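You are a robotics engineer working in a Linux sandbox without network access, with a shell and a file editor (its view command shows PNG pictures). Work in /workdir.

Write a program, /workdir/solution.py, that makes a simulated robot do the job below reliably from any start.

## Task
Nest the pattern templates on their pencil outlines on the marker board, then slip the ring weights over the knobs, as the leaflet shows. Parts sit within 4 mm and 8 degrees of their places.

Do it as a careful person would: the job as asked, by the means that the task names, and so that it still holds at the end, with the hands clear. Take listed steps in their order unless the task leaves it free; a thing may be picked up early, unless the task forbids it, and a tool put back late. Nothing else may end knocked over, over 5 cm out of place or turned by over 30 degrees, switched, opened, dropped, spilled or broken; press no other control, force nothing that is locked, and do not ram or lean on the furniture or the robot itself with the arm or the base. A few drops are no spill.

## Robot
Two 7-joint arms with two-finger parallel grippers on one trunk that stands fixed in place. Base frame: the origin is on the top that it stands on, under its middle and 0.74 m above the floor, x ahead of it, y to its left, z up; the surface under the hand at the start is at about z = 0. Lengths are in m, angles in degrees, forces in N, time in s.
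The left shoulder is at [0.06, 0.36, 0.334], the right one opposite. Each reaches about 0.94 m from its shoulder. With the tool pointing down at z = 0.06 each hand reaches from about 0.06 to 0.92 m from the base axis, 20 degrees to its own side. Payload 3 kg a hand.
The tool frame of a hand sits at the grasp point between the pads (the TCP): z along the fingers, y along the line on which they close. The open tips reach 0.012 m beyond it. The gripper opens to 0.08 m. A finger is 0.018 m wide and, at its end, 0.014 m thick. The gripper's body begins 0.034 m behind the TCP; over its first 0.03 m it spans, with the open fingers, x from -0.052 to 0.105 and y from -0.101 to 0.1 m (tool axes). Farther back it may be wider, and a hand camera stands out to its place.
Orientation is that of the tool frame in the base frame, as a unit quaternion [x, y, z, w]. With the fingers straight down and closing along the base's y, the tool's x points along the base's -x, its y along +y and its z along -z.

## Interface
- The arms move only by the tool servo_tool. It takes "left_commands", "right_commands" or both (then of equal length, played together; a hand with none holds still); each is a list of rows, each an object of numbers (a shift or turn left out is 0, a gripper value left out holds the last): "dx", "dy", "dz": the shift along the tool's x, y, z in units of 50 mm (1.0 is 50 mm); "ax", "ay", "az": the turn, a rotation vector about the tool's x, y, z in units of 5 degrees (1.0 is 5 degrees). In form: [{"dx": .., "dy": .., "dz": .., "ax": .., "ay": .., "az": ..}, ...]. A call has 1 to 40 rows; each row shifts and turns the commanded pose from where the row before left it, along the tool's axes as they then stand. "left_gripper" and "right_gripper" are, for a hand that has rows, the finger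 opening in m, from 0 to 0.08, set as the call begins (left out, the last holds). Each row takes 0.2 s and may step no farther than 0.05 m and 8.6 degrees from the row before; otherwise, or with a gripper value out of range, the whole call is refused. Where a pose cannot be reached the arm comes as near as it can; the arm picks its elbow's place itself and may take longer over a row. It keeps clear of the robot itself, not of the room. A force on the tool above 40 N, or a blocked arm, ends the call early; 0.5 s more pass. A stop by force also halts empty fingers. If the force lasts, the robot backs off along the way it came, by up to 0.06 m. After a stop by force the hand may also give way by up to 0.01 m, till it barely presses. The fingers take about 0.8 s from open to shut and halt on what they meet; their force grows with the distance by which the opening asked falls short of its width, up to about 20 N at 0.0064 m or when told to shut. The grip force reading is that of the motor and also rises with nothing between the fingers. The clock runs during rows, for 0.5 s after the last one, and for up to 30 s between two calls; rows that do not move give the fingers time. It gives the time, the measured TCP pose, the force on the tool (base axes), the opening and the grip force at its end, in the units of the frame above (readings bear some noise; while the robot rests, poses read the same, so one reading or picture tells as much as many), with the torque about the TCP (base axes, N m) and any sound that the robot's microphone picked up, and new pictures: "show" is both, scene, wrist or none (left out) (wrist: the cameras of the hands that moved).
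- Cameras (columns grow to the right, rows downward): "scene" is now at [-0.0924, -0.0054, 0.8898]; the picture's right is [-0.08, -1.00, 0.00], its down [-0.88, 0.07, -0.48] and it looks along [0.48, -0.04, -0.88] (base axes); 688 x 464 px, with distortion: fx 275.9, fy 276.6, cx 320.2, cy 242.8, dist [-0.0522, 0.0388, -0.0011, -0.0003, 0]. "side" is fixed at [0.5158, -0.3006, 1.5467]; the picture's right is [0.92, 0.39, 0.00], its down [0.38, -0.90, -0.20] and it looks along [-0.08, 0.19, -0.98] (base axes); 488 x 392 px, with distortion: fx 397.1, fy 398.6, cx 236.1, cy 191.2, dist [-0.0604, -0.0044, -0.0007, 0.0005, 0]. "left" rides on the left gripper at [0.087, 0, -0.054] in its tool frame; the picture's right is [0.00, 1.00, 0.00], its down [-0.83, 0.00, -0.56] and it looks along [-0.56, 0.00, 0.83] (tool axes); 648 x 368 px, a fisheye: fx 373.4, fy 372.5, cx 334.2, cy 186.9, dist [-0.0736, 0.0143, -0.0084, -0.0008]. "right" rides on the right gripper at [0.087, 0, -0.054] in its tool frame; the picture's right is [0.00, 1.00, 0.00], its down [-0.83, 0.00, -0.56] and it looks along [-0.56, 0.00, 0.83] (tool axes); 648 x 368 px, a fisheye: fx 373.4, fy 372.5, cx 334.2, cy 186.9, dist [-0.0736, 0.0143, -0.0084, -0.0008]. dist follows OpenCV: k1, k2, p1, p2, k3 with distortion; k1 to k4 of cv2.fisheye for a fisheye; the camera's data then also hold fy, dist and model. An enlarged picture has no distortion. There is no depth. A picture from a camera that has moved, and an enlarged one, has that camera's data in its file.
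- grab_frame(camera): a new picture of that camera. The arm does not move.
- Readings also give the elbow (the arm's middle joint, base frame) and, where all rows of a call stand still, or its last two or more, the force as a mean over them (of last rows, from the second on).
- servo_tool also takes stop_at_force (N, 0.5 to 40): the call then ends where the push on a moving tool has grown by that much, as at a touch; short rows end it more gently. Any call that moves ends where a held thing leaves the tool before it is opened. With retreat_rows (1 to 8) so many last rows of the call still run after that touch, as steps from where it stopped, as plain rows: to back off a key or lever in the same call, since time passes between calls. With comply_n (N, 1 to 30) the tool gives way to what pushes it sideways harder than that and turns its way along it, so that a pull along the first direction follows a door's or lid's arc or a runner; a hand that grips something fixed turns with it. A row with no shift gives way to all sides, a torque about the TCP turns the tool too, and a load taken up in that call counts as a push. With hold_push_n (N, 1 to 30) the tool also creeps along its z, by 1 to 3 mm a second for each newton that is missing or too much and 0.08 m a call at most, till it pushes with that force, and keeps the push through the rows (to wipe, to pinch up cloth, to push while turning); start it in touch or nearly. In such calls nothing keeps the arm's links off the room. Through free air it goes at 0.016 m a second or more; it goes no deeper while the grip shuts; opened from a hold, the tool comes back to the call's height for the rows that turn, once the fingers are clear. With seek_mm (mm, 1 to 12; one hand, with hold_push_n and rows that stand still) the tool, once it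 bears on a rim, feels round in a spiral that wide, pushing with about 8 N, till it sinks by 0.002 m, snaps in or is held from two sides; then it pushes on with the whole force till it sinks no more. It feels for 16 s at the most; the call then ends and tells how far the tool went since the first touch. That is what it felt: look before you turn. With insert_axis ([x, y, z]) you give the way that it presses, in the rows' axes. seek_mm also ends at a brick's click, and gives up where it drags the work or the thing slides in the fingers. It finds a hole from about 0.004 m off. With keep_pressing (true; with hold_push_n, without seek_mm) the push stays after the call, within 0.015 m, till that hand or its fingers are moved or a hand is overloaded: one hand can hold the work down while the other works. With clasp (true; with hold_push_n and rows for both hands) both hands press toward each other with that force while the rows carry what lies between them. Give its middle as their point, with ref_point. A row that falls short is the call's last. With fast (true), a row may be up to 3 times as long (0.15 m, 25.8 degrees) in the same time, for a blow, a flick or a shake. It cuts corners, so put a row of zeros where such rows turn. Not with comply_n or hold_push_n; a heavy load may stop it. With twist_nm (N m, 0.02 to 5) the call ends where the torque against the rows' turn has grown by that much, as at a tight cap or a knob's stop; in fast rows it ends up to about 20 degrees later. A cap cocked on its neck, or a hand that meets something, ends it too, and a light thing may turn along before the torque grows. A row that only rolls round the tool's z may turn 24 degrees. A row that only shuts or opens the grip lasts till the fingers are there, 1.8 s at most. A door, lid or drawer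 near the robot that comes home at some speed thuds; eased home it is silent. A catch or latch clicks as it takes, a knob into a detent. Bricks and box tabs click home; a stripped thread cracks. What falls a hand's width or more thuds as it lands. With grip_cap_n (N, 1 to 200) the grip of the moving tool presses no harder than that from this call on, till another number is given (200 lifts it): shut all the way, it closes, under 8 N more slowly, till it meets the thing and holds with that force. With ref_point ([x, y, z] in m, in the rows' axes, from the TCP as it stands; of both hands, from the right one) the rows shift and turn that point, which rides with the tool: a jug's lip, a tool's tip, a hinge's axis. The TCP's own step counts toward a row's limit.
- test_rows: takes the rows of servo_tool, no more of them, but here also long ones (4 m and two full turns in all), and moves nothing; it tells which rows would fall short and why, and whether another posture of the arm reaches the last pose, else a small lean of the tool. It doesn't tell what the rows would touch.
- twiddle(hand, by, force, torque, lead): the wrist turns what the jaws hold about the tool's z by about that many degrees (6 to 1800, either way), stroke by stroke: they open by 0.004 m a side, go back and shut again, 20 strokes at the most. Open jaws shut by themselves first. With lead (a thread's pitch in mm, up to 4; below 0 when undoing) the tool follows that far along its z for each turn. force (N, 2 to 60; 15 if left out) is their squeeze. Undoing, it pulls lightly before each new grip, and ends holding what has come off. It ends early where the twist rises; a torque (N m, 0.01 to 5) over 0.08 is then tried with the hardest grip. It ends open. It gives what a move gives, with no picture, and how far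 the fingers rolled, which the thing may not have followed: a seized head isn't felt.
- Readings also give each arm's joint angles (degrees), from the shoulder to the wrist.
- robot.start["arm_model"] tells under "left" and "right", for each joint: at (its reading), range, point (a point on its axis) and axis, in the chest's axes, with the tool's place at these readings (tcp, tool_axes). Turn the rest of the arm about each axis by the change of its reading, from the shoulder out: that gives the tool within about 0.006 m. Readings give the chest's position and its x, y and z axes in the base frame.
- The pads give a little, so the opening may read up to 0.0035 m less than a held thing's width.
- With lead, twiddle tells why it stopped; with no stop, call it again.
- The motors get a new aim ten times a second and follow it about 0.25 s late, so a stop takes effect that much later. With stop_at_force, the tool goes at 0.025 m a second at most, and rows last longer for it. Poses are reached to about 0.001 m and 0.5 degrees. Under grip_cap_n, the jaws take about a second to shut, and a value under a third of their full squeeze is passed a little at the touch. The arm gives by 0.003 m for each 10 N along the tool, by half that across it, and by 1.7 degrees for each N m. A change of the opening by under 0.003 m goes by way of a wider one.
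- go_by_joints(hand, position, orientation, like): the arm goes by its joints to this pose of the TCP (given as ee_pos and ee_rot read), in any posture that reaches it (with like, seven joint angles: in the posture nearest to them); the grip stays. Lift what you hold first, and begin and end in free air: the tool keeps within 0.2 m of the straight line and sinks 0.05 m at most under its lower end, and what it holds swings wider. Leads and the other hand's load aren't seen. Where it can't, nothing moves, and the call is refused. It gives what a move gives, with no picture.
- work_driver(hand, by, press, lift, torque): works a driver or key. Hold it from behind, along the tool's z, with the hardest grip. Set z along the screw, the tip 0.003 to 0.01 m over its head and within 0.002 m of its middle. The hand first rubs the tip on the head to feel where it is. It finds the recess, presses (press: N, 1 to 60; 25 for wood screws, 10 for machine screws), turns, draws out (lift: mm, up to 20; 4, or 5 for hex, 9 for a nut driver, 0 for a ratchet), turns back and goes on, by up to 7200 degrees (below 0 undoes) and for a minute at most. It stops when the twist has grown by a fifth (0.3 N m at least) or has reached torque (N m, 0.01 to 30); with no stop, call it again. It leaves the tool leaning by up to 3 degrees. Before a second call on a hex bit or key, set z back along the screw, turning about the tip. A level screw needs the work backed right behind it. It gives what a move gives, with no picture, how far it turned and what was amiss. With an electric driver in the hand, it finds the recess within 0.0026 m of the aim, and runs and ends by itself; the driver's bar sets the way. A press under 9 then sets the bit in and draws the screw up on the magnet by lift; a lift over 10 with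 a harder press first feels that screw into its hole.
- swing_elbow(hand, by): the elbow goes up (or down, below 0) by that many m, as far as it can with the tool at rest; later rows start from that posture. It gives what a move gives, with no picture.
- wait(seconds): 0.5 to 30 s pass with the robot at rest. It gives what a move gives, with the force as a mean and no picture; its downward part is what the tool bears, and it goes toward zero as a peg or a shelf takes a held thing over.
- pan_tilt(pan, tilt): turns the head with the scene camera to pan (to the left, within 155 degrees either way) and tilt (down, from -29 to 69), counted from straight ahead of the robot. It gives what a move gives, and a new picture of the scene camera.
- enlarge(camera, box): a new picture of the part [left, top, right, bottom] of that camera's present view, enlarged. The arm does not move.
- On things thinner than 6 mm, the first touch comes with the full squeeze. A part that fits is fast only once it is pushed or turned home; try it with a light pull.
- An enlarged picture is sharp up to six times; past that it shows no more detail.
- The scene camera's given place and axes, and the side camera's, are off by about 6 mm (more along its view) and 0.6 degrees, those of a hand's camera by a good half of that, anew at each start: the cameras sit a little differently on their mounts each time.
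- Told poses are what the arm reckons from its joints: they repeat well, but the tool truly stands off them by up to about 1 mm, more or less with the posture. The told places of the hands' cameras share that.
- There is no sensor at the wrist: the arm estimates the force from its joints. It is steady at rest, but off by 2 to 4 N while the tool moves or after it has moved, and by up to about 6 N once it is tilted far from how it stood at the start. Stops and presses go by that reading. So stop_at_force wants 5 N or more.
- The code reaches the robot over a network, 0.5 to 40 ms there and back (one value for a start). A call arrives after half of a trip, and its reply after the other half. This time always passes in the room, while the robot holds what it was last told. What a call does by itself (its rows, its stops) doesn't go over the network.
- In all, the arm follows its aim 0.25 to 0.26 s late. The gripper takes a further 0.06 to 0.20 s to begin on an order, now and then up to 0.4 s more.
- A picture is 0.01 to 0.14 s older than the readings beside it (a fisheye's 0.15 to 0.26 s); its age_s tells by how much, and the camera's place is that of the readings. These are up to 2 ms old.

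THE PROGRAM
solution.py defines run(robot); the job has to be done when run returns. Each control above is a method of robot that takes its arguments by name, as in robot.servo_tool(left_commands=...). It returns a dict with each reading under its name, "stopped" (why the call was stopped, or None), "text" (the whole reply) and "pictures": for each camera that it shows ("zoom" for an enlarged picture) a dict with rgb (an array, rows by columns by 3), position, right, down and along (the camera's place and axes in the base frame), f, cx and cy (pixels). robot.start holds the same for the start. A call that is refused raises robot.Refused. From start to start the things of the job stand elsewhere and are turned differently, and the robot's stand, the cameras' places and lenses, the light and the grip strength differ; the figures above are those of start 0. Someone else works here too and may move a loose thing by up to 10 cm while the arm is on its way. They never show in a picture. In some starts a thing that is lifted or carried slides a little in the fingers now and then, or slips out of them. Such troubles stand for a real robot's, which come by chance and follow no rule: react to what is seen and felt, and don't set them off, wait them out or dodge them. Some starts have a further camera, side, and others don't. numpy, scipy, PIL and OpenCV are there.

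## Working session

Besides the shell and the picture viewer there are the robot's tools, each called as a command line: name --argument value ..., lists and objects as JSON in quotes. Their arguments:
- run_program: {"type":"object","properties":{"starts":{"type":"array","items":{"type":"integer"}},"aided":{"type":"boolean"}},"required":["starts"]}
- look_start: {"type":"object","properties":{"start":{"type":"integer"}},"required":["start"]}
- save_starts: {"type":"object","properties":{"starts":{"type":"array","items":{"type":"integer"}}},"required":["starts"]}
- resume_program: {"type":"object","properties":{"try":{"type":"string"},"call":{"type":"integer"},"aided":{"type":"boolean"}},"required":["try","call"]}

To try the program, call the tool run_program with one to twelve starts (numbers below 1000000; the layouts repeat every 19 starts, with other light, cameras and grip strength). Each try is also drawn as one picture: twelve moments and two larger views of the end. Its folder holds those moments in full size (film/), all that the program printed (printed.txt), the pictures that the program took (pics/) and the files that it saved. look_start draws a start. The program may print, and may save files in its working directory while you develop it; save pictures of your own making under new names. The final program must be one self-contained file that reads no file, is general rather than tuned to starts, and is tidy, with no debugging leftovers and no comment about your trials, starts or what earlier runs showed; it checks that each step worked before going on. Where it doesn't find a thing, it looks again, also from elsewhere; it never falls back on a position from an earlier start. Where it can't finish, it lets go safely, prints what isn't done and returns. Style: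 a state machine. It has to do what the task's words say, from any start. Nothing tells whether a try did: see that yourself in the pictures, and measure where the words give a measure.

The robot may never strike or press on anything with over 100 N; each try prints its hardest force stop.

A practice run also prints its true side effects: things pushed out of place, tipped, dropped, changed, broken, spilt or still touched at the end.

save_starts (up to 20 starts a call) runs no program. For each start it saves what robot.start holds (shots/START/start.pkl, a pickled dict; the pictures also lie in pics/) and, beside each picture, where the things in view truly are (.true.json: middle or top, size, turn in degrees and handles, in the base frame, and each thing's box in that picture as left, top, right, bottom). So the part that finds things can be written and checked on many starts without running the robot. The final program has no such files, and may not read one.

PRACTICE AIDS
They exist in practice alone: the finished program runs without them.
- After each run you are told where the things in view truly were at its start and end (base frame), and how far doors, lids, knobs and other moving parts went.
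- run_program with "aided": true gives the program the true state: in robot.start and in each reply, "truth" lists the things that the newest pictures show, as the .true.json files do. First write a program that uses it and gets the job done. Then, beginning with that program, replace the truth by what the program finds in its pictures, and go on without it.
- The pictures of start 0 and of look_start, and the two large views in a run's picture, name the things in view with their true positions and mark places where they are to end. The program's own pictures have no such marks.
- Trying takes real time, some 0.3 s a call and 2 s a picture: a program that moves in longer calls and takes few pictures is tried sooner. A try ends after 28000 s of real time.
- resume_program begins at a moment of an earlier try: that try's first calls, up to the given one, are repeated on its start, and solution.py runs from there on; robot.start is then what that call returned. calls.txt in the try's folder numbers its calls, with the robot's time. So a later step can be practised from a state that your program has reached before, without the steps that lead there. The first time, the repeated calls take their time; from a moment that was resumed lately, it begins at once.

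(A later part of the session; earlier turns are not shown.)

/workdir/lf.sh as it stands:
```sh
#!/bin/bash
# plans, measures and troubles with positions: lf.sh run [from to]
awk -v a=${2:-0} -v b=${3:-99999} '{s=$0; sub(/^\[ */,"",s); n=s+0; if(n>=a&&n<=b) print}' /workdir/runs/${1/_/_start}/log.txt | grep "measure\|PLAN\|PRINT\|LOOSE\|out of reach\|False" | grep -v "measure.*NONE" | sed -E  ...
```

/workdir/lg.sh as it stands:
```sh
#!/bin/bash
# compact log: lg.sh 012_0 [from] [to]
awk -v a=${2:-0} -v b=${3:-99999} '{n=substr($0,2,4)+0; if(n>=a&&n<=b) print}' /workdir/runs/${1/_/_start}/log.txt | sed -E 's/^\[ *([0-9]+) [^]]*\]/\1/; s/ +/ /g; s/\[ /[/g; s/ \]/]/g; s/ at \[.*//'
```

run_program --starts '[45,46,47,48,49,50,51,52,53,54,55,56]'

```text
start 45: the program ran to its end; ended at 769 s after 490 calls; force stops 0; side effects: none; picture: runs/024_start45/film.png
truly, at the start (base frame, m): marker board middle [0.337, 0.166, 0.007], turned -92.0 degrees; pocket flap template middle [0.225, 0.572, 0.021], turned -90.0 degrees; pocket flap template middle [0.087, 0.54, 0.015], turned -87.0 degrees; diamond gusset template middle [0.11, -0.066, 0.015], turned 143.0 degrees; vent gusset template middle [0.198, -0.181, 0.021], turned -50.0 degrees; vent gusset template middle [0.525, -0.376, 0.015], turned 111.0 degrees; pocket flap template middle [0.312, 0.572, 0.021], turned 90.0 degrees; pocket flap template middle [0.388, 0.449, 0.021], turned 89.0 degrees; cuff template middle [0.318, -0.122, 0.021], turned -90.0 degrees; zip guard template middle [0.314, -0.297, 0.021], turned 176.0 degrees; placket template middle [0.407, -0.118, 0.021], turned -90.0 degrees; sleeve tab template middle [0.407, -0.272, 0.021], turned -90.0 degrees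; ring weight middle [0.574, 0.575, 0.007], turned -25.0 degrees; ring weight middle [0.361, 0.721, 0.007], turned -140.0 degrees; ring weight middle [0.232, 0.4, 0.013], turned 130.0 degrees; ring weight middle [0.508, 0.464, 0.007], turned 169.0 degrees
truly, at the end (base frame, m): marker board middle [0.337, 0.166, 0.007], turned -92.0 degrees; pocket flap template middle [0.318, 0.235, 0.024], turned -91.0 degrees; pocket flap template middle [0.313, 0.098, 0.024], turned -92.0 degrees; diamond gusset template middle [0.286, 0.167, 0.024], turned 89.0 degrees; vent gusset template middle [0.282, 0.046, 0.024], turned -93.0 degrees; vent gusset template middle [0.29, 0.289, 0.024], turned 89.0 degrees; pocket flap template middle [0.252, 0.1, 0.024], turned 88.0 degrees; pocket flap template middle [0.257, 0.236, 0.024], turned 88.0 degrees; cuff template middle [0.379, 0.21, 0.024], turned -92.0 degrees; zip guard template middle [0.373, 0.074, 0.024], turned -92.0 degrees; placket template middle [0.431, 0.214, 0.024], turned -92.0 degrees; sleeve tab template middle [0.426, 0.086, 0.024], turned -92.0 degrees; ring weight middle [0.252, 0.099, 0.02], turned 166.0 degrees; ring weight middle [0.313, 0.098, 0.02], turned 61.0 degrees; ring weight middle [0.319, 0.235, 0.02], turned 118.0 degrees; ring weight middle [0.256, 0.237, 0.02], turned 78.0 degrees
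SET_DOWN: the vent gusset has shifted in the fingers
CARRY: the left arm did not finish its move (stopped (left hand): the held thing left the tool; the commanded pose is now the measured one)
All parts are in place.

start 46: the program ran to its end; ended at 640 s after 419 calls; force stops 0; side effects: none; picture: runs/024_start46/film.png
truly, at the start (base frame, m): marker board middle [0.361, -0.087, 0.007], turned -89.0 degrees; pocket flap template middle [0.275, 0.322, 0.021], turned -90.0 degrees; pocket flap template middle [0.336, 0.146, 0.021], turned 34.0 degrees; diamond gusset template middle [0.175, -0.197, 0.015], turned 177.0 degrees; vent gusset template middle [0.372, -0.651, 0.015], turned -11.0 degrees; vent gusset template middle [0.211, -0.591, 0.015], turned -134.0 degrees; pocket flap template middle [0.362, 0.322, 0.021], turned 90.0 degrees; pocket flap template middle [0.179, 0.002, 0.015], turned 89.0 degrees; cuff template middle [0.368, -0.372, 0.021], turned -90.0 degrees; zip guard template middle [0.558, -0.413, 0.015], turned 85.0 degrees; placket template middle [0.457, -0.368, 0.021], turned -90.0 degrees; sleeve tab template middle [0.571, -0.559, 0.015], turned 79.0 degrees; ring weight middle [0.165, 0.219, 0.007], turned -34.0 degrees; ring weight middle [0.605, 0.413, 0.007], turned -13.0 degrees; ring weight middle [0.513, 0.442, 0.007], turned 92.0 degrees; ring weight middle [0.462, 0.182, 0.013], turned 60.0 degrees
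truly, at the end (base frame, m): marker board middle [0.361, -0.087, 0.007], turned -89.0 degrees; pocket flap template middle [0.342, -0.155, 0.024], turned -88.0 degrees; pocket flap template middle [0.278, -0.02, 0.024], turned 91.0 degrees; diamond gusset template middle [0.31, -0.088, 0.024], turned 92.0 degrees; vent gusset template middle [0.306, 0.035, 0.024], turned 92.0 degrees; vent gusset template middle [0.313, -0.21, 0.024], turned -88.0 degrees; pocket flap template middle [0.338, -0.018, 0.024], turned -89.0 degrees; pocket flap template middle [0.28, -0.156, 0.024], turned 92.0 degrees; cuff template middle [0.4, -0.039, 0.024], turned -88.0 degrees; zip guard template middle [0.403, -0.177, 0.024], turned -89.0 degrees; placket template middle [0.453, -0.034, 0.024], turned -89.0 degrees; sleeve tab template middle [0.455, -0.161, 0.024], turned -88.0 degrees; ring weight middle [0.4, -0.039, 0.02], turned -3.0 degrees; ring weight middle [0.28, -0.156, 0.02], turned -32.0 degrees; ring weight middle [0.341, -0.155, 0.02], turned 13.0 degrees; ring weight middle [0.277, -0.02, 0.02], turned 11.0 degrees
All parts are in place.

start 47: the program ran to its end; ended at 694 s after 433 calls; force stops 0; side effects: none; picture: runs/024_start47/film.png
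truly, at the start (base frame, m): marker board middle [0.296, 0.154, 0.007], turned -90.0 degrees; pocket flap template middle [0.043, 0.52, 0.015], turned 56.0 degrees; pocket flap template middle [0.225, 0.418, 0.021], turned 90.0 degrees; diamond gusset template middle [0.271, -0.294, 0.021], turned 173.0 degrees; vent gusset template middle [0.245, -0.06, 0.021], turned -119.0 degrees; vent gusset template middle [0.391, -0.246, 0.021], turned -74.0 degrees; pocket flap template middle [0.574, 0.555, 0.015], turned -48.0 degrees; pocket flap template middle [0.312, 0.418, 0.021], turned -90.0 degrees; cuff template middle [0.318, -0.122, 0.021], turned -90.0 degrees; zip guard template middle [0.548, -0.205, 0.015], turned 92.0 degrees; placket template middle [0.407, -0.118, 0.021], turned -90.0 degrees; sleeve tab template middle [0.407, -0.365, 0.015], turned 179.0 degrees; ring weight middle [0.423, 0.467, 0.013], turned -157.0 degrees; ring weight middle [0.254, 0.533, 0.013], turned 52.0 degrees; ring weight middle [0.35, 0.706, 0.007], turned -102.0 degrees; ring weight middle [0.403, 0.381, 0.013], turned -90.0 degrees
truly, at the end (base frame, m): marker board middle [0.296, 0.154, 0.007], turned -90.0 degrees; pocket flap template middle [0.274, 0.222, 0.024], turned -90.0 degrees; pocket flap template middle [0.275, 0.085, 0.024], turned -90.0 degrees; diamond gusset template middle [0.244, 0.153, 0.024], turned -180.0 degrees; vent gusset template middle [0.243, 0.275, 0.024], turned 90.0 degrees; vent gusset template middle [0.244, 0.031, 0.024], turned -89.0 degrees; pocket flap template middle [0.214, 0.084, 0.024], turned 90.0 degrees; pocket flap template middle [0.213, 0.221, 0.024], turned 91.0 degrees; cuff template middle [0.335, 0.2, 0.024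], turned -90.0 degrees; zip guard template middle [0.337, 0.062, 0.024], turned -90.0 degrees; placket template middle [0.387, 0.205, 0.024], turned -90.0 degrees; sleeve tab template middle [0.388, 0.077, 0.024], turned -89.0 degrees; ring weight middle [0.213, 0.085, 0.02], turned 164.0 degrees; ring weight middle [0.213, 0.221, 0.02], turned -28.0 degrees; ring weight middle [0.274, 0.221, 0.02], turned -82.0 degrees; ring weight middle [0.274, 0.085, 0.02], turned -160.0 degrees
All parts are in place.

start 48: the program ran to its end; ended at 687 s after 450 calls; force stops 0; side effects: none; picture: runs/024_start48/film.png
truly, at the start (base frame, m): marker board middle [0.342, -0.09, 0.007], turned -90.0 degrees; pocket flap template middle [0.266, 0.319, 0.021], turned -89.0 degrees; pocket flap template middle [0.268, 0.165, 0.021], turned 91.0 degrees; diamond gusset template middle [0.387, -0.352, 0.021], turned 78.0 degrees; vent gusset template middle [0.283, -0.287, 0.021], turned -60.0 degrees; vent gusset template middle [0.208, -0.637, 0.015], turned 121.0 degrees; pocket flap template middle [0.352, 0.321, 0.021], turned 91.0 degrees; pocket flap template middle [0.355, 0.167, 0.021], turned -89.0 degrees; cuff template middle [0.174, -0.47, 0.015], turned 109.0 degrees; zip guard template middle [0.316, -0.512, 0.021], turned -142.0 degrees; placket template middle [0.457, -0.368, 0.021], turned -90.0 degrees; sleeve tab template middle [0.457, -0.522, 0.021], turned -90.0 degrees; ring weight middle [0.568, 0.237, 0.007], turned -76.0 degrees; ring weight middle [0.541, 0.374, 0.007], turned -57.0 degrees; ring weight middle [0.456, 0.151, 0.013], turned -145.0 degrees; ring weight middle [0.601, 0.14, 0.007], turned -19.0 degrees
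truly, at the end (base frame, m): marker board middle [0.342, -0.09, 0.007], turned -90.0 degrees; pocket flap template middle [0.321, -0.159, 0.024], turned -90.0 degrees; pocket flap template middle [0.259, -0.021, 0.024], turned 90.0 degrees; diamond gusset template middle [0.289, -0.09, 0.024], turned 90.0 degrees; vent gusset template middle [0.289, 0.033, 0.024], turned 90.0 degrees; vent gusset template middle [0.289, -0.212, 0.024], turned -90.0 degrees; pocket flap template middle [0.32, -0.021, 0.024], turned -90.0 degrees; pocket flap template middle [0.259, -0.158, 0.024], turned 90.0 degrees; cuff template middle [0.382, -0.044, 0.024], turned -90.0 degrees; zip guard template middle [0.382, -0.181, 0.024], turned -90.0 degrees; placket template middle [0.435, -0.039, 0.024], turned -90.0 degrees; sleeve tab template middle [0.434, -0.167, 0.024], turned -90.0 degrees; ring weight middle [0.26, -0.021, 0.02], turned -117.0 degrees; ring weight middle [0.259, -0.158, 0.02], turned -77.0 degrees; ring weight middle [0.32, -0.02, 0.02], turned -175.0 degrees; ring weight middle [0.381, -0.043, 0.02], turned -99.0 degrees
APPROACH: the zip guard is not where it was
All parts are in place.

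start 49: the program ran to its end; ended at 891 s after 550 calls; force stops 0; side effects: none; picture: runs/024_start49/film.png
truly, at the start (base frame, m): marker board middle [0.25, 0.155, 0.007], turned -7.0 degrees; pocket flap template middle [0.225, 0.572, 0.021], turned -90.0 degrees; pocket flap template middle [0.276, 0.406, 0.021], turned -3.0 degrees; diamond gusset template middle [0.23, -0.07, 0.021], turned -70.0 degrees; vent gusset template middle [0.497, -0.092, 0.015], turned 51.0 degrees; vent gusset template middle [0.428, -0.391, 0.015], turned -103.0 degrees; pocket flap template middle [0.327, 0.709, 0.015], turned 176.0 degrees; pocket flap template middle [0.095, 0.528, 0.015], turned 66.0 degrees; cuff template middle [0.318, -0.122, 0.021], turned -90.0 degrees; zip guard template middle [0.05, -0.115, 0.015], turned -83.0 degrees; placket template middle [0.407, -0.118, 0.021], turned -90.0 degrees; sleeve tab template middle [0.493, -0.207, 0.015], turned 110.0 degrees; ring weight middle [0.573, 0.487, 0.007], turned -167.0 degrees; ring weight middle [0.495, 0.447, 0.007], turned 100.0 degrees; ring weight middle [0.389, 0.578, 0.013], turned 180.0 degrees; ring weight middle [0.297, 0.508, 0.013], turned 94.0 degrees
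truly, at the end (base frame, m): marker board middle [0.25, 0.155, 0.007], turned -7.0 degrees; pocket flap template middle [0.172, 0.08, 0.024], turned 173.0 degrees; pocket flap template middle [0.308, 0.065, 0.024], turned 174.0 degrees; diamond gusset template middle [0.244, 0.103, 0.024], turned -97.0 degrees; vent gusset template middle [0.122, 0.118, 0.024], turned 174.0 degrees; vent gusset template middle [0.366, 0.089, 0.024], turned -7.0 degrees; pocket flap template middle [0.316, 0.125, 0.024], turned -7.0 degrees; pocket flap template middle [0.179, 0.141, 0.024], turned -7.0 degrees; cuff template middle [0.209, 0.2, 0.024], turned -7.0 degrees; zip guard template middle [0.345, 0.184, 0.024], turned -6.0 degrees; placket template middle [0.21, 0.252, 0.024], turned -6.0 degrees; sleeve tab template middle [0.337, 0.237, 0.024], turned -7.0 degrees; ring weight middle [0.179, 0.141, 0.02], turned 26.0 degrees; ring weight middle [0.308, 0.065, 0.02], turned 33.0 degrees; ring weight middle [0.172, 0.081, 0.02], turned 114.0 degrees; ring weight middle [0.208, 0.2, 0.02], turned -55.0 degrees
CARRY: the left arm did not finish its move (stopped (left hand): the held thing left the tool; the commanded pose is now the measured one)
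APPROACH: the placket is not where it was
CARRY: the left arm did not finish its move (stopped (left hand): the held thing left the tool; the commanded pose is now the measured one)
All parts are in place.

start 50: the program ran to its end; ended at 691 s after 446 calls; force stops 0; side effects: none; picture: runs/024_start50/film.png
truly, at the start (base frame, m): marker board middle [0.382, -0.096, 0.007], turned -90.0 degrees; pocket flap template middle [0.275, 0.322, 0.021], turned -90.0 degrees; pocket flap template middle [0.275, 0.168, 0.021], turned 90.0 degrees; diamond gusset template middle [0.28, -0.32, 0.021], turned -70.0 degrees; vent gusset template middle [0.144, -0.218, 0.015], turned 128.0 degrees; vent gusset template middle [0.466, -0.542, 0.021], turned -101.0 degrees; pocket flap template middle [0.405, 0.323, 0.021], turned 174.0 degrees; pocket flap template middle [0.351, 0.161, 0.021], turned 89.0 degrees; cuff template middle [0.368, -0.372, 0.021], turned -90.0 degrees; zip guard template middle [0.179, -0.561, 0.015], turned 125.0 degrees; placket template middle [0.457, -0.368, 0.021], turned -90.0 degrees; sleeve tab template middle [0.171, -0.418, 0.015], turned -84.0 degrees; ring weight middle [0.624, 0.205, 0.007], turned 165.0 degrees; ring weight middle [0.551, 0.208, 0.007], turned -89.0 degrees; ring weight middle [0.582, 0.274, 0.007], turned -26.0 degrees; ring weight middle [0.297, -0.506, 0.013], turned -21.0 degrees
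truly, at the end (base frame, m): marker board middle [0.382, -0.096, 0.007], turned -90.0 degrees; pocket flap template middle [0.361, -0.166, 0.024], turned -89.0 degrees; pocket flap template middle [0.359, -0.028, 0.024], turned -89.0 degrees; diamond gusset template middle [0.33, -0.097, 0.024], turned 0.0 degrees; vent gusset template middle [0.33, -0.219, 0.024], turned -89.0 degrees; vent gusset template middle [0.327, 0.026, 0.024], turned 90.0 degrees; pocket flap template middle [0.3, -0.165, 0.024], turned 91.0 degrees; pocket flap template middle [0.298, -0.028, 0.024], turned 90.0 degrees; cuff template middle [0.421, -0.051, 0.024], turned -90.0 degrees; zip guard template middle [0.422, -0.187, 0.024], turned -90.0 degrees; placket template middle [0.473, -0.045, 0.024], turned -90.0 degrees; sleeve tab template middle [0.474, -0.173, 0.024], turned -90.0 degrees; ring weight middle [0.361, -0.166, 0.02], turned 66.0 degrees; ring weight middle [0.421, -0.051, 0.02], turned 128.0 degrees; ring weight middle [0.3, -0.166, 0.02], turned -108.0 degrees; ring weight middle [0.298, -0.028, 0.02], turned -76.0 degrees
All parts are in place.

start 51: the program ran to its end; ended at 678 s after 425 calls; force stops 0; side effects: none; picture: runs/024_start51/film.png
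truly, at the start (base frame, m): marker board middle [0.353, -0.095, 0.007], turned -87.0 degrees; pocket flap template middle [0.262, 0.33, 0.021], turned -91.0 degrees; pocket flap template middle [0.259, 0.176, 0.021], turned 89.0 degrees; diamond gusset template middle [0.284, -0.497, 0.021], turned 170.0 degrees; vent gusset template middle [0.123, -0.466, 0.015], turned -155.0 degrees; vent gusset template middle [0.341, -0.661, 0.015], turned 96.0 degrees; pocket flap template middle [0.349, 0.328, 0.021], turned 89.0 degrees; pocket flap template middle [0.346, 0.174, 0.021], turned -91.0 degrees; cuff template middle [0.368, -0.372, 0.021], turned -90.0 degrees; zip guard template middle [0.368, -0.533, 0.021], turned -90.0 degrees; placket template middle [0.457, -0.368, 0.021], turned -90.0 degrees; sleeve tab template middle [0.573, -0.566, 0.015], turned -52.0 degrees; ring weight middle [0.596, 0.426, 0.007], turned -6.0 degrees; ring weight middle [0.654, 0.217, 0.007], turned 171.0 degrees; ring weight middle [0.317, 0.478, 0.007], turned 16.0 degrees; ring weight middle [0.428, 0.308, 0.013], turned -89.0 degrees
truly, at the end (base frame, m): marker board middle [0.353, -0.095, 0.007], turned -87.0 degrees; pocket flap template middle [0.336, -0.165, 0.024], turned -87.0 degrees; pocket flap template middle [0.268, -0.03, 0.024], turned 92.0 degrees; diamond gusset template middle [0.301, -0.097, 0.024], turned -88.0 degrees; vent gusset template middle [0.309, -0.22, 0.024], turned -87.0 degrees; vent gusset template middle [0.296, 0.025, 0.024], turned 93.0 degrees; pocket flap template middle [0.329, -0.028, 0.024], turned -87.0 degrees; pocket flap template middle [0.275, -0.167, 0.024], turned 93.0 degrees; cuff template middle [0.391, -0.047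, 0.024], turned -87.0 degrees; zip guard template middle [0.398, -0.184, 0.024], turned -87.0 degrees; placket template middle [0.443, -0.039, 0.024], turned -87.0 degrees; sleeve tab template middle [0.449, -0.168, 0.024], turned -87.0 degrees; ring weight middle [0.275, -0.167, 0.02], turned -98.0 degrees; ring weight middle [0.329, -0.028, 0.02], turned 17.0 degrees; ring weight middle [0.336, -0.166, 0.02], turned 87.0 degrees; ring weight middle [0.267, -0.031, 0.02], turned -128.0 degrees
All parts are in place.

start 52: the program ran to its end; ended at 741 s after 455 calls; force stops 0; side effects: none; picture: runs/024_start52/film.png
truly, at the start (base frame, m): marker board middle [0.365, -0.093, 0.007], turned -89.0 degrees; pocket flap template middle [0.275, 0.322, 0.021], turned -90.0 degrees; pocket flap template middle [0.275, 0.168, 0.021], turned 90.0 degrees; diamond gusset template middle [0.408, -0.542, 0.021], turned -175.0 degrees; vent gusset template middle [0.139, -0.453, 0.015], turned 91.0 degrees; vent gusset template middle [0.166, -0.3, 0.015], turned 23.0 degrees; pocket flap template middle [0.362, 0.322, 0.021], turned 90.0 degrees; pocket flap template middle [0.156, 0.221, 0.015], turned 88.0 degrees; cuff template middle [0.368, -0.372, 0.021], turned -90.0 degrees; zip guard template middle [0.613, -0.404, 0.015], turned 30.0 degrees; placket template middle [0.457, -0.368, 0.021], turned -90.0 degrees; sleeve tab template middle [0.315, -0.642, 0.015], turned 171.0 degrees; ring weight middle [0.597, 0.204, 0.007], turned 127.0 degrees; ring weight middle [0.441, 0.189, 0.013], turned -1.0 degrees; ring weight middle [0.371, 0.472, 0.007], turned 81.0 degrees; ring weight middle [0.149, 0.055, 0.007], turned 157.0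 degrees
truly, at the end (base frame, m): marker board middle [0.365, -0.093, 0.007], turned -89.0 degrees; pocket flap template middle [0.343, -0.026, 0.024], turned -89.0 degrees; pocket flap template middle [0.282, -0.026, 0.024], turned 91.0 degrees; diamond gusset template middle [0.313, -0.094, 0.024], turned -88.0 degrees; vent gusset template middle [0.311, 0.028, 0.024], turned 92.0 degrees; vent gusset template middle [0.315, -0.216, 0.024], turned -89.0 degrees; pocket flap template middle [0.284, -0.163, 0.024], turned 91.0 degrees; pocket flap template middle [0.345, -0.162, 0.024], turned -89.0 degrees; cuff template middle [0.405, -0.047, 0.024], turned -89.0 degrees; zip guard template middle [0.407, -0.183, 0.024], turned -89.0 degrees; placket template middle [0.457, -0.041, 0.024], turned -89.0 degrees; sleeve tab template middle [0.458, -0.169, 0.024], turned -89.0 degrees; ring weight middle [0.284, -0.163, 0.02], turned 58.0 degrees; ring weight middle [0.282, -0.026, 0.02], turned -30.0 degrees; ring weight middle [0.406, -0.047, 0.02], turned 112.0 degrees; ring weight middle [0.342, -0.025, 0.02], turned 117.0 degrees
APPROACH: it found no way there; nothing moved
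All parts are in place.

start 53: the program ran to its end; ended at 710 s after 446 calls; force stops 0; side effects: none; picture: runs/024_start53/film.png
truly, at the start (base frame, m): marker board middle [0.37, -0.087, 0.007], turned -89.0 degrees; pocket flap template middle [0.274, 0.352, 0.021], turned -98.0 degrees; pocket flap template middle [0.254, 0.199, 0.021], turned 82.0 degrees; diamond gusset template middle [0.203, -0.569, 0.015], turned -123.0 degrees; vent gusset template middle [0.269, -0.372, 0.021], turned -123.0 degrees; vent gusset template middle [0.174, -0.452, 0.015], turned -140.0 degrees; pocket flap template middle [0.36, 0.34, 0.021], turned 82.0 degrees; pocket flap template middle [0.34, 0.188, 0.021], turned -98.0 degrees; cuff template middle [0.146, -0.161, 0.015], turned 90.0 degrees; zip guard template middle [0.389, -0.53, 0.021], turned 96.0 degrees; placket template middle [0.403, -0.323, 0.021], turned 8.0 degrees; sleeve tab template middle [0.5, -0.645, 0.015], turned -16.0 degrees; ring weight middle [0.439, 0.322, 0.013], turned 93.0 degrees; ring weight middle [0.653, 0.266, 0.007], turned 92.0 degrees; ring weight middle [0.444, 0.154, 0.013], turned 49.0 degrees; ring weight middle [0.552, 0.18, 0.007], turned -92.0 degrees
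truly, at the end (base frame, m): marker board middle [0.37, -0.087, 0.007], turned -89.0 degrees; pocket flap template middle [0.35, -0.156, 0.024], turned -89.0 degrees; pocket flap template middle [0.348, -0.019, 0.024], turned -89.0 degrees; diamond gusset template middle [0.318, -0.088, 0.024], turned -90.0 degrees; vent gusset template middle [0.316, 0.034, 0.024], turned 90.0 degrees; vent gusset template middle [0.32, -0.209, 0.024], turned -89.0 degrees; pocket flap template middle [0.288, -0.156, 0.024], turned 91.0 degrees; pocket flap template middle [0.287, -0.02, 0.024], turned 90.0 degrees; cuff template middle [0.409, -0.041, 0.024], turned -89.0 degrees; zip guard template middle [0.411, -0.177, 0.024], turned -90.0 degrees; placket template middle [0.462, -0.035, 0.024], turned -90.0 degrees; sleeve tab template middle [0.463, -0.163, 0.024], turned -89.0 degrees; ring weight middle [0.288, -0.02, 0.02], turned 53.0 degrees; ring weight middle [0.288, -0.157, 0.02], turned 33.0 degrees; ring weight middle [0.348, -0.019, 0.02], turned 29.0 degrees; ring weight middle [0.409, -0.041, 0.02], turned -172.0 degrees
SET_DOWN: the vent gusset has shifted in the fingers
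All parts are in place.

start 54: the program ran to its end; ended at 658 s after 422 calls; force stops 0; side effects: none; picture: runs/024_start54/film.png
truly, at the start (base frame, m): marker board middle [0.283, -0.004, 0.007], turned 176.0 degrees; pocket flap template middle [0.275, 0.422, 0.021], turned -90.0 degrees; pocket flap template middle [0.275, 0.268, 0.021], turned 90.0 degrees; diamond gusset template middle [0.156, -0.246, 0.015], turned 143.0 degrees; vent gusset template middle [0.297, -0.19, 0.021], turned 83.0 degrees; vent gusset template middle [0.625, -0.434, 0.015], turned -58.0 degrees; pocket flap template middle [0.362, 0.422, 0.021], turned 90.0 degrees; pocket flap template middle [0.362, 0.268, 0.021], turned -90.0 degrees; cuff template middle [0.368, -0.272, 0.021], turned -90.0 degrees; zip guard template middle [0.276, -0.535, 0.015], turned -30.0 degrees; placket template middle [0.457, -0.268, 0.021], turned -90.0 degrees; sleeve tab template middle [0.423, -0.515, 0.015], turned 179.0 degrees; ring weight middle [0.571, 0.289, 0.007], turned 2.0 degrees; ring weight middle [0.585, 0.541, 0.007], turned -169.0 degrees; ring weight middle [0.649, 0.44, 0.007], turned -171.0 degrees; ring weight middle [0.435, 0.321, 0.013], turned -108.0 degrees
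truly, at the end (base frame, m): marker board middle [0.283, -0.004, 0.007], turned 176.0 degrees; pocket flap template middle [0.216, 0.022, 0.024], turned 176.0 degrees; pocket flap template middle [0.353, 0.012, 0.024], turned 176.0 degrees; diamond gusset template middle [0.287, 0.048, 0.024], turned 176.0 degrees; vent gusset template middle [0.164, 0.056, 0.024], turned 176.0 degrees; vent gusset template middle [0.408, 0.04, 0.024], turned -4.0 degrees; pocket flap template middle [0.22, 0.084, 0.024], turned -4.0 degrees; pocket flap template middle [0.356, 0.074, 0.024], turned -4.0 degrees; cuff template middle [0.325, -0.047, 0.024], turned 176.0 degrees; zip guard template middle [0.189, -0.037, 0.024], turned 176.0 degrees; placket template middle [0.327, -0.099, 0.024], turned 176.0 degrees; sleeve tab template middle [0.199, -0.09, 0.024], turned 175.0 degrees; ring weight middle [0.219, 0.084, 0.02], turned -112.0 degrees; ring weight middle [0.326, -0.047, 0.02], turned 158.0 degrees; ring weight middle [0.353, 0.013, 0.02], turned 115.0 degrees; ring weight middle [0.356, 0.074, 0.02], turned -142.0 degrees
All parts are in place.

start 55: the program ran to its end; ended at 750 s after 468 calls; force stops 0; side effects: none; picture: runs/024_start55/film.png
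truly, at the start (base frame, m): marker board middle [0.305, -0.09, 0.007], turned -90.0 degrees; pocket flap template middle [0.225, 0.322, 0.021], turned -90.0 degrees; pocket flap template middle [0.225, 0.168, 0.021], turned 90.0 degrees; diamond gusset template middle [0.383, -0.329, 0.021], turned 92.0 degrees; vent gusset template middle [0.104, -0.241, 0.015], turned -143.0 degrees; vent gusset template middle [0.276, -0.348, 0.021], turned -87.0 degrees; pocket flap template middle [0.312, 0.322, 0.021], turned 90.0 degrees; pocket flap template middle [0.389, 0.464, 0.015], turned 177.0 degrees; cuff template middle [0.4, -0.64, 0.015], turned -4.0 degrees; zip guard template middle [0.318, -0.533, 0.021], turned -90.0 degrees; placket template middle [0.358, -0.415, 0.021], turned -174.0 degrees; sleeve tab template middle [0.531, -0.495, 0.015], turned -121.0 degrees; ring weight middle [0.618, 0.187, 0.007], turned -40.0 degrees; ring weight middle [0.592, 0.27, 0.007], turned 106.0 degrees; ring weight middle [0.519, 0.47, 0.007], turned -21.0 degrees; ring weight middle [0.411, 0.212, 0.013], turned -58.0 degrees
truly, at the end (base frame, m): marker board middle [0.305, -0.09, 0.007], turned -90.0 degrees; pocket flap template middle [0.285, -0.023, 0.024], turned -90.0 degrees; pocket flap template middle [0.223, -0.022, 0.024], turned 90.0 degrees; diamond gusset template middle [0.253, -0.09, 0.024], turned 0.0 degrees; vent gusset template middle [0.254, -0.212, 0.024], turned -90.0 degrees; vent gusset template middle [0.254, 0.031, 0.024], turned 90.0 degrees; pocket flap template middle [0.223, -0.158, 0.024], turned 90.0 degrees; pocket flap template middle [0.284, -0.159, 0.024], turned -90.0 degrees; cuff template middle [0.346, -0.045,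 0.024], turned -90.0 degrees; zip guard template middle [0.345, -0.181, 0.024], turned -90.0 degrees; placket template middle [0.397, -0.039, 0.024], turned -90.0 degrees; sleeve tab template middle [0.397, -0.167, 0.024], turned -90.0 degrees; ring weight middle [0.346, -0.046, 0.02], turned 159.0 degrees; ring weight middle [0.222, -0.159, 0.02], turned 45.0 degrees; ring weight middle [0.285, -0.023, 0.02], turned -112.0 degrees; ring weight middle [0.222, -0.022, 0.02], turned -109.0 degrees
APPROACH: the pocket flap is not where it was
All parts are in place.

start 56: the program ran to its end; ended at 645 s after 428 calls; force stops 0; side effects: none; picture: runs/024_start56/film.png
truly, at the start (base frame, m): marker board middle [0.311, 0.11, 0.007], turned 176.0 degrees; pocket flap template middle [0.306, 0.505, 0.021], turned -174.0 degrees; pocket flap template middle [0.275, 0.368, 0.021], turned 90.0 degrees; diamond gusset template middle [0.528, -0.2, 0.015], turned 93.0 degrees; vent gusset template middle [0.094, -0.103, 0.015], turned -168.0 degrees; vent gusset template middle [0.506, -0.416, 0.015], turned 124.0 degrees; pocket flap template middle [0.623, 0.452, 0.015], turned 87.0 degrees; pocket flap template middle [0.409, 0.325, 0.021], turned 3.0 degrees; cuff template middle [0.368, -0.172, 0.021], turned -90.0 degrees; zip guard template middle [0.284, -0.333, 0.021], turned -106.0 degrees; placket template middle [0.457, -0.168, 0.021], turned -90.0 degrees; sleeve tab template middle [0.137, -0.234, 0.015], turned 101.0 degrees; ring weight middle [0.462, 0.478, 0.013], turned -99.0 degrees; ring weight middle [0.551, 0.653, 0.007], turned 116.0 degrees; ring weight middle [0.385, 0.662, 0.007], turned 114.0 degrees;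 ring weight middle [0.536, 0.374, 0.007], turned -52.0 degrees
truly, at the end (base frame, m): marker board middle [0.311, 0.11, 0.007], turned 176.0 degrees; pocket flap template middle [0.245, 0.137, 0.024], turned 176.0 degrees; pocket flap template middle [0.249, 0.198, 0.024], turned -5.0 degrees; diamond gusset template middle [0.315, 0.162, 0.024], turned 176.0 degrees; vent gusset template middle [0.193, 0.172, 0.024], turned 175.0 degrees; vent gusset template middle [0.437, 0.152, 0.024], turned -4.0 degrees; pocket flap template middle [0.382, 0.126, 0.024], turned 175.0 degrees; pocket flap template middle [0.386, 0.187, 0.024], turned -4.0 degrees; cuff template middle [0.354, 0.068, 0.024], turned 175.0 degrees; zip guard template middle [0.217, 0.078, 0.024], turned 176.0 degrees; placket template middle [0.355, 0.016, 0.024], turned 176.0 degrees; sleeve tab template middle [0.227, 0.025, 0.024], turned 175.0 degrees; ring weight middle [0.386, 0.187, 0.02], turned -154.0 degrees; ring weight middle [0.245, 0.137, 0.02], turned 81.0 degrees; ring weight middle [0.354, 0.068, 0.02], turned 50.0 degrees; ring weight middle [0.382, 0.125, 0.02], turned -127.0 degrees
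All parts are in place.
```

```bash
cd /workdir && cp core.py keep/core_024.py; for d in runs/01[4-9]_* runs/02*; do [ -f $d/log.txt ] && awk -v d=$d '/PLAN/{p=$0} /PRINT.*(left the tool|not in the fingers|shifted|does not)/{sub(/.*PLAN /,"",p); sub(/.*PRINT /,""); print d, "|", substr(p,1,22), "|", substr($0,1,20) "..." substr($0,length($0)-25)}' $d/log.txt; done | awk -F'|' '{k=$2; split(k,a," "); t=($3 ~ /measured one/)?"drop":(($3 ~ /in the fingers/)?"shift":"other"); c[a[1]" "t]++; if (t=="drop" && (a[1]=="vent"||a[1]=="diamond")) print $0} END{for(k in c) print k,c[k]}' | sort; ls -d runs/01[4-9]_* runs/02* | wc -l
```

```text
cuff drop 2
cuff other 3
cuff shift 1
diamond other 1
diamond shift 1
placket drop 2
placket shift 2
pocket drop 9
pocket shift 3
ring drop 25
ring other 1
ring shift 12
runs/017_start0 | vent gusset right cost | CARRY: the right arm...e is now the measured one)
runs/017_start0 | vent gusset right cost | CARRY: the right arm...e is now the measured one)
runs/022_start25 | vent gusset left cost  | GRASP: the left arm ...e is now the measured one)
runs/022_start5 | vent gusset right cost | CARRY: the right arm...e is now the measured one)
sleeve drop 1
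sleeve other 1
vent drop 4
vent shift 9
zip drop 1
72
```

```bash
cd /workdir && ./lf.sh 024_49 | grep -B3 -A7 "PRINT [A-Z_]*:" | cut -c1-150; ./lg.sh 024_52 | grep -B8 -A4 "PRINT [A-Z_]*:" | cut -c1-170; grep -h "force" runs/024_start45/printed.txt | head; tail -3 runs/024_start45/calls.txt
```

```text
106 PLAN pocket flap left cost 4.0 lean 40 from [275.6 405.7 6.] to [308.7 65.2] slot [1. 4. -22. 163. 22. 53. 6.]
110 measure v110 pocket flap [1.0, 0.4] face 1.0 c 1.0 at [275.5 406.0 6.] [-0. 0. -3.1]
115 go_by_joints stopped (left hand): the held thing left the tool
115 PRINT CARRY: the left arm  (stopped (left hand): the held thing left the tool
131 measure v131 pocket flap [0.74, 0.2] face 1.0 c 0.8 at [373.7 202.1 11.0] [2.0 1.9 -140.9]
135 LOOSE 15 ['cuff', 'diam', 'plac', 'pock', 'pock', 'pock', 'ring', 'ring', 'ring', 'ring', 'ring', 'slee', 'vent', 'vent', 'zip ']
135 PLAN pocket flap left cost 0.6 lean 12 from [373.7 202.1 11.0] to [540.1 595.9] SPARE [25. 6. 2. 159. 0. 25. 6.]
139 measure v139 pocket flap [0.54, 0.2] face 0.9 1.0 c 1.0 at [373.1 202.7 11.3] [1.7 2.3 -140.6]
152 PLAN pocket flap left cost 0.6 lean 12 from [540.1 595.9 0.] to [308.0 65.2] slot [-24. 27. -2. 121. -0. 44. -6.]
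157 measure v157 pocket flap [1.0, 0.4] face 1.0 c 1.0 at [539.5 597.1 -0.] [-0. -0. -90.3]
175 PLAN vent gusset right cost 3.0 lean 22 from [499.1 -88.9 0.] to [117.4 117.4] slot [26. 22. 6. 135. 55. 20. 69.]
--
329 PLAN sleeve tab right cost 1.2 lean 12 from [491.8 -206.4 0.] to [338.8 237.3] slot [21. 18. -2. 137. 11. 35. 19.]
336 measure v336 sleeve tab [0.98, 0.7] face 1.0 c 0.9 at [492.5 -206.0 0.] [0. 0. 109.4]
354 PLAN placket left cost 5.1 lean 40 from [406.6 -118.3 6.] to [209.1 251.5] slot [52. 37. 12. 107. -55. 62. -39.]
363 PRINT APPROACH: the placket is not where it was
385 measure v385 placket [1.0, 0.7] face 1.0 c 1.0 at [356.0 -111.6 6.] [0. 0. -88.9]
389 LOOSE 6 ['plac', 'ring', 'ring', 'ring', 'ring', 'ring']
393 PLAN placket left cost 5.3 lean 40 from [356.0 -111.6 6.] to [209.7 252.0] slot [58. 38. 10. 104. -39. 72. -28.]
398 measure v398 placket [1.0, 0.8] face 1.0 c 1.0 at [356.6 -111.6 6.] [0. -0. -88.5]
416 PLAN ring weight left cost 1.5 lean 22 from [388.4 578.0 6.] to [171.9 80.7] slot [-29. 16. -4. 141. -0. 45. -3.]
420 measure v420 ring weight [0.9] face 1.0 c 0.9 at [388.6 578.0 6.] [-0. 0. 0.]
433 PLAN ring weight left cost 1.0 lean 0 from [494.7 447.1 -0.] to [308.3 65.7] slot [-11. 16. -0. 147. -0. 17. -41.]
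--
451 PLAN ring weight left cost 2.4 lean 32 from [296.1 507.7 6.] to [179.0 141.3] slot [-26. 8. -5. 156. -0. 49. -1.]
456 measure v456 ring weight [0.9] face 1.0 c 0.9 at [296.6 507.9 6.] [-0. 0. 0.]
460 go_by_joints stopped (left hand): the held thing left the tool
460 PRINT CARRY: the left arm  (stopped (left hand): the held thing left the tool
477 measure v477 ring weight [1.0] face 1.0 c 1.0 at [332.4 294.2 -0.] [0. 0. 0.]
483 LOOSE 3 ['ring', 'ring', 'ring']
487 PLAN ring weight left cost 3.3 lean 32 from [572.5 488.2 -0.] to [178.9 141.4] slot [-29. 26. 9. 127. 49. 39. 47.]
493 measure v493 ring weight [0.9] face 1.0 c 0.9 at [572.6 487.6 -0.] [-0. -0. 0.]
506 PLAN ring weight right cost 1.8 lean 22 from [305.0 -278. 6.] to [315.4 125.9] slot [47. 1. -28. 166. -0. 35. -1.]
513 measure v513 ring weight [0.9] face 1.0 c 0.9 at [306.0 -277.9 6.] [-0. 0. 0.]
525 PLAN ring weight right cost 2.5 lean 12 from [332.4 294.2 -0.] to [209.0 200.5] slot [48. 47. 21. 97. -24. 29. -179.]
130 go left [379.7 291.85 439.27] [3. -28. 6. 128. 5. 101. 7.] dq 0.3
131 REFUSED go_by_joints it found no way there; nothing moved [137.72 -447.72 75.01] [-11. 4. -21. 171. -12. 58. -3.]
132 go right [313.43 -495.93 212.02] [-13. -11. -11. 149. -9. 79. -9.] dq 0.4
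132 REFUSED go_by_joints it found no way there; nothing moved [137.72 -447.72 75.01] [-11. 4. -21. 171. -12. 58. -3.]
133 go right [234.42 -481.18 127.26] [-12. -4. -16. 160. -10. 68. -6.] dq 3.1
133 REFUSED go_by_joints it found no way there; nothing moved [137.72 -447.72 75.01] [-11. 4. -21. 171. -12. 58. -3.]
134 go right [187.41 -466.09 96.58] [-13. 0. -17. 165. -11. 63. -5.] dq 3.1
134 REFUSED go_by_joints it found no way there; nothing moved [137.72 -447.72 75.01] [-11. 4. -21. 171. -12. 58. -3.]
134 PRINT APPROACH: it found no way there; nothing moved
134 RECOVER
136 SURVEY
137 go right [388.32 -468.15 439.27] [-14. -25. -1. 126. -6. 99. -14.] dq 0.8
144 board v144 sup 0.96 d [-1.05 0.6 -0.61] [-0.21 -0.08 -0.24]
488 764.4 s enlarge
489 768.2 s go_by_joints
490 769.3 s servo_tool
```

```bash
cd /workdir && grep -l Traceback runs/*/printed.txt; grep -il warning runs/02*/printed.txt; awk 'length>120{print FILENAME":"FNR": "$0}' src/[a-d]*.py; cat build.sh; python3 -m pyflakes core.py 2>&1 | head; python3 -m pycodestyle --max-line-length=120 core.py 2>&1 | head -3
```

```text
runs/002_start0/printed.txt
src/a_model.py:194:         return min(distance_outside(a, border_points(b, 5 * MM)[0]).min() for a, b in ((own, other), (other, own))) < -3 * MM
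src/b_vision.py:231:         return np.sqrt(warmth ** 2 + 2 * greenness ** 2 + 0.5 * shade ** 2 * (np.reshape(darkening, (-1, 1)) | (shade > 0)))
src/b_vision.py:291:     spread = np.array([0.12 + 0.2 * abs(paint[0]), 0.07 + 0.03 * abs(paint[0]), 0.8 if kind.colour == "orange" else 0.5])
src/b_vision.py:370:     pose, support = track(view, part.pose @ pivot, sight, np.array(spreads) * (1, 1, 1, 1, 1, kind is not RING), reaches)
src/b_vision.py:379:     layers, seen = view.sample(points[None], [other.handle() for other in [*others, part][:len(others) + (kind is not RING)]])
src/b_vision.py:385:     """Find a part that is too far off for its edges to be tracked: the best of many guesses are varied again and again."""
src/b_vision.py:423:             shifts = [(plate.pose - slot.pose)[:2, 3] for plate in plates if difference(plate.pose, slot.pose)[0] < 0.01]
src/c_motion.py:112:         return next((z for outline, z in self.surfaces(board, parts) if distance_outside(outline, [point])[0] < 2 * MM), 0.0)
src/c_motion.py:204:                       np.arctan2(way * ball[..., 2, 1], -way * ball[..., 2, 0]), elbow, twist, bend, rolls * self.mirror)
src/c_motion.py:233:         distances.append((cdist(points.reshape(-1, 3), other[:, :3]) - other[:, 3] - 0.02).min(1).reshape(off_axis.shape))
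src/c_motion.py:305:         vias = make_pose(rot(2, turns) @ tools[np.arange(count) % 2, :3, :3], tools[0, :3, 3] * shares + tools[1, :3, 3] * (1 - shares))
src/c_motion.py:306:         vias[:, :3, 3] += np.c_[random.normal(0, 0.09, (count, 2)), random.exponential(0.02 if len(self.load) else 0.05, count)]
src/c_motion.py:329:         self.tool = make_pose(Rotation.from_quat(reply[self.side + "_ee_rot"]).as_matrix(), reply[self.side + "_ee_pos"])
src/c_motion.py:349:             reply = self.robot.go_by_joints(hand=self.side, position=goal[:3, 3].tolist(), like=np.degrees(posture).tolist(),
src/c_motion.py:368:                 rows.append(dict(zip(("dx", "dy", "dz", "ax", "ay", "az"), np.r_[shift / 0.05, turn / DEG / 5].tolist())))
src/c_motion.py:398:         return View(self.robot.enlarge(camera=self.side, box=box)["pictures"]["zoom"], camera, self.tool[:3, 3], self.width)
src/d_job.py:272:             costs, postures = arm.best_postures(self.room, goals @ grip, kind.grip_width + FINGER_ROOM, arm.droop(goals @ grip))
src/d_job.py:333:         out = [slot for slot in self.board.slots if slot.seat is not None and not self.check_seat(view, board, slot, tolerance)]
src/d_job.py:417:                 point = top.points[np.unravel_index(np.argmax(cv2.GaussianBlur(share, (0, 0), 3) * (share >= 0.5)), share.shape)]
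src/d_job.py:428:         if seen and all(other.kind is not seen.kind or difference(seen.pose, other.pose)[0] > 0.012 for other in self.parts()):
src/d_job.py:575:                         np.roll(end_costs, turn, 1) + 0.3 * np.linalg.norm(np.roll(end_postures, turn, 1) - postures, axis=-1)
src/d_job.py:598:                     (costs, postures), (end_costs, _) = (self.grip_costs(arm, RING, pose, hooks()) for pose in (part.pose, way[-1]))
#!/bin/bash
cd /workdir
files="src/a_model.py src/b_vision.py src/c_motion.py src/d_job.py"
python3 - $files <<'P' > core.py
import sys
print("\n\n".join(open(f).read() for f in sys.argv[1:]),end="")
P
if [ "$1" = dev ]; then (cat core.py; echo; echo; cat src/z_dev.py $2) > solution.py; else cp core.py solution.py; fi
python3 -c "import solution" && wc -l solution.py
python3.13: No module named pyflakes
python3.13: No module named pycodestyle
```

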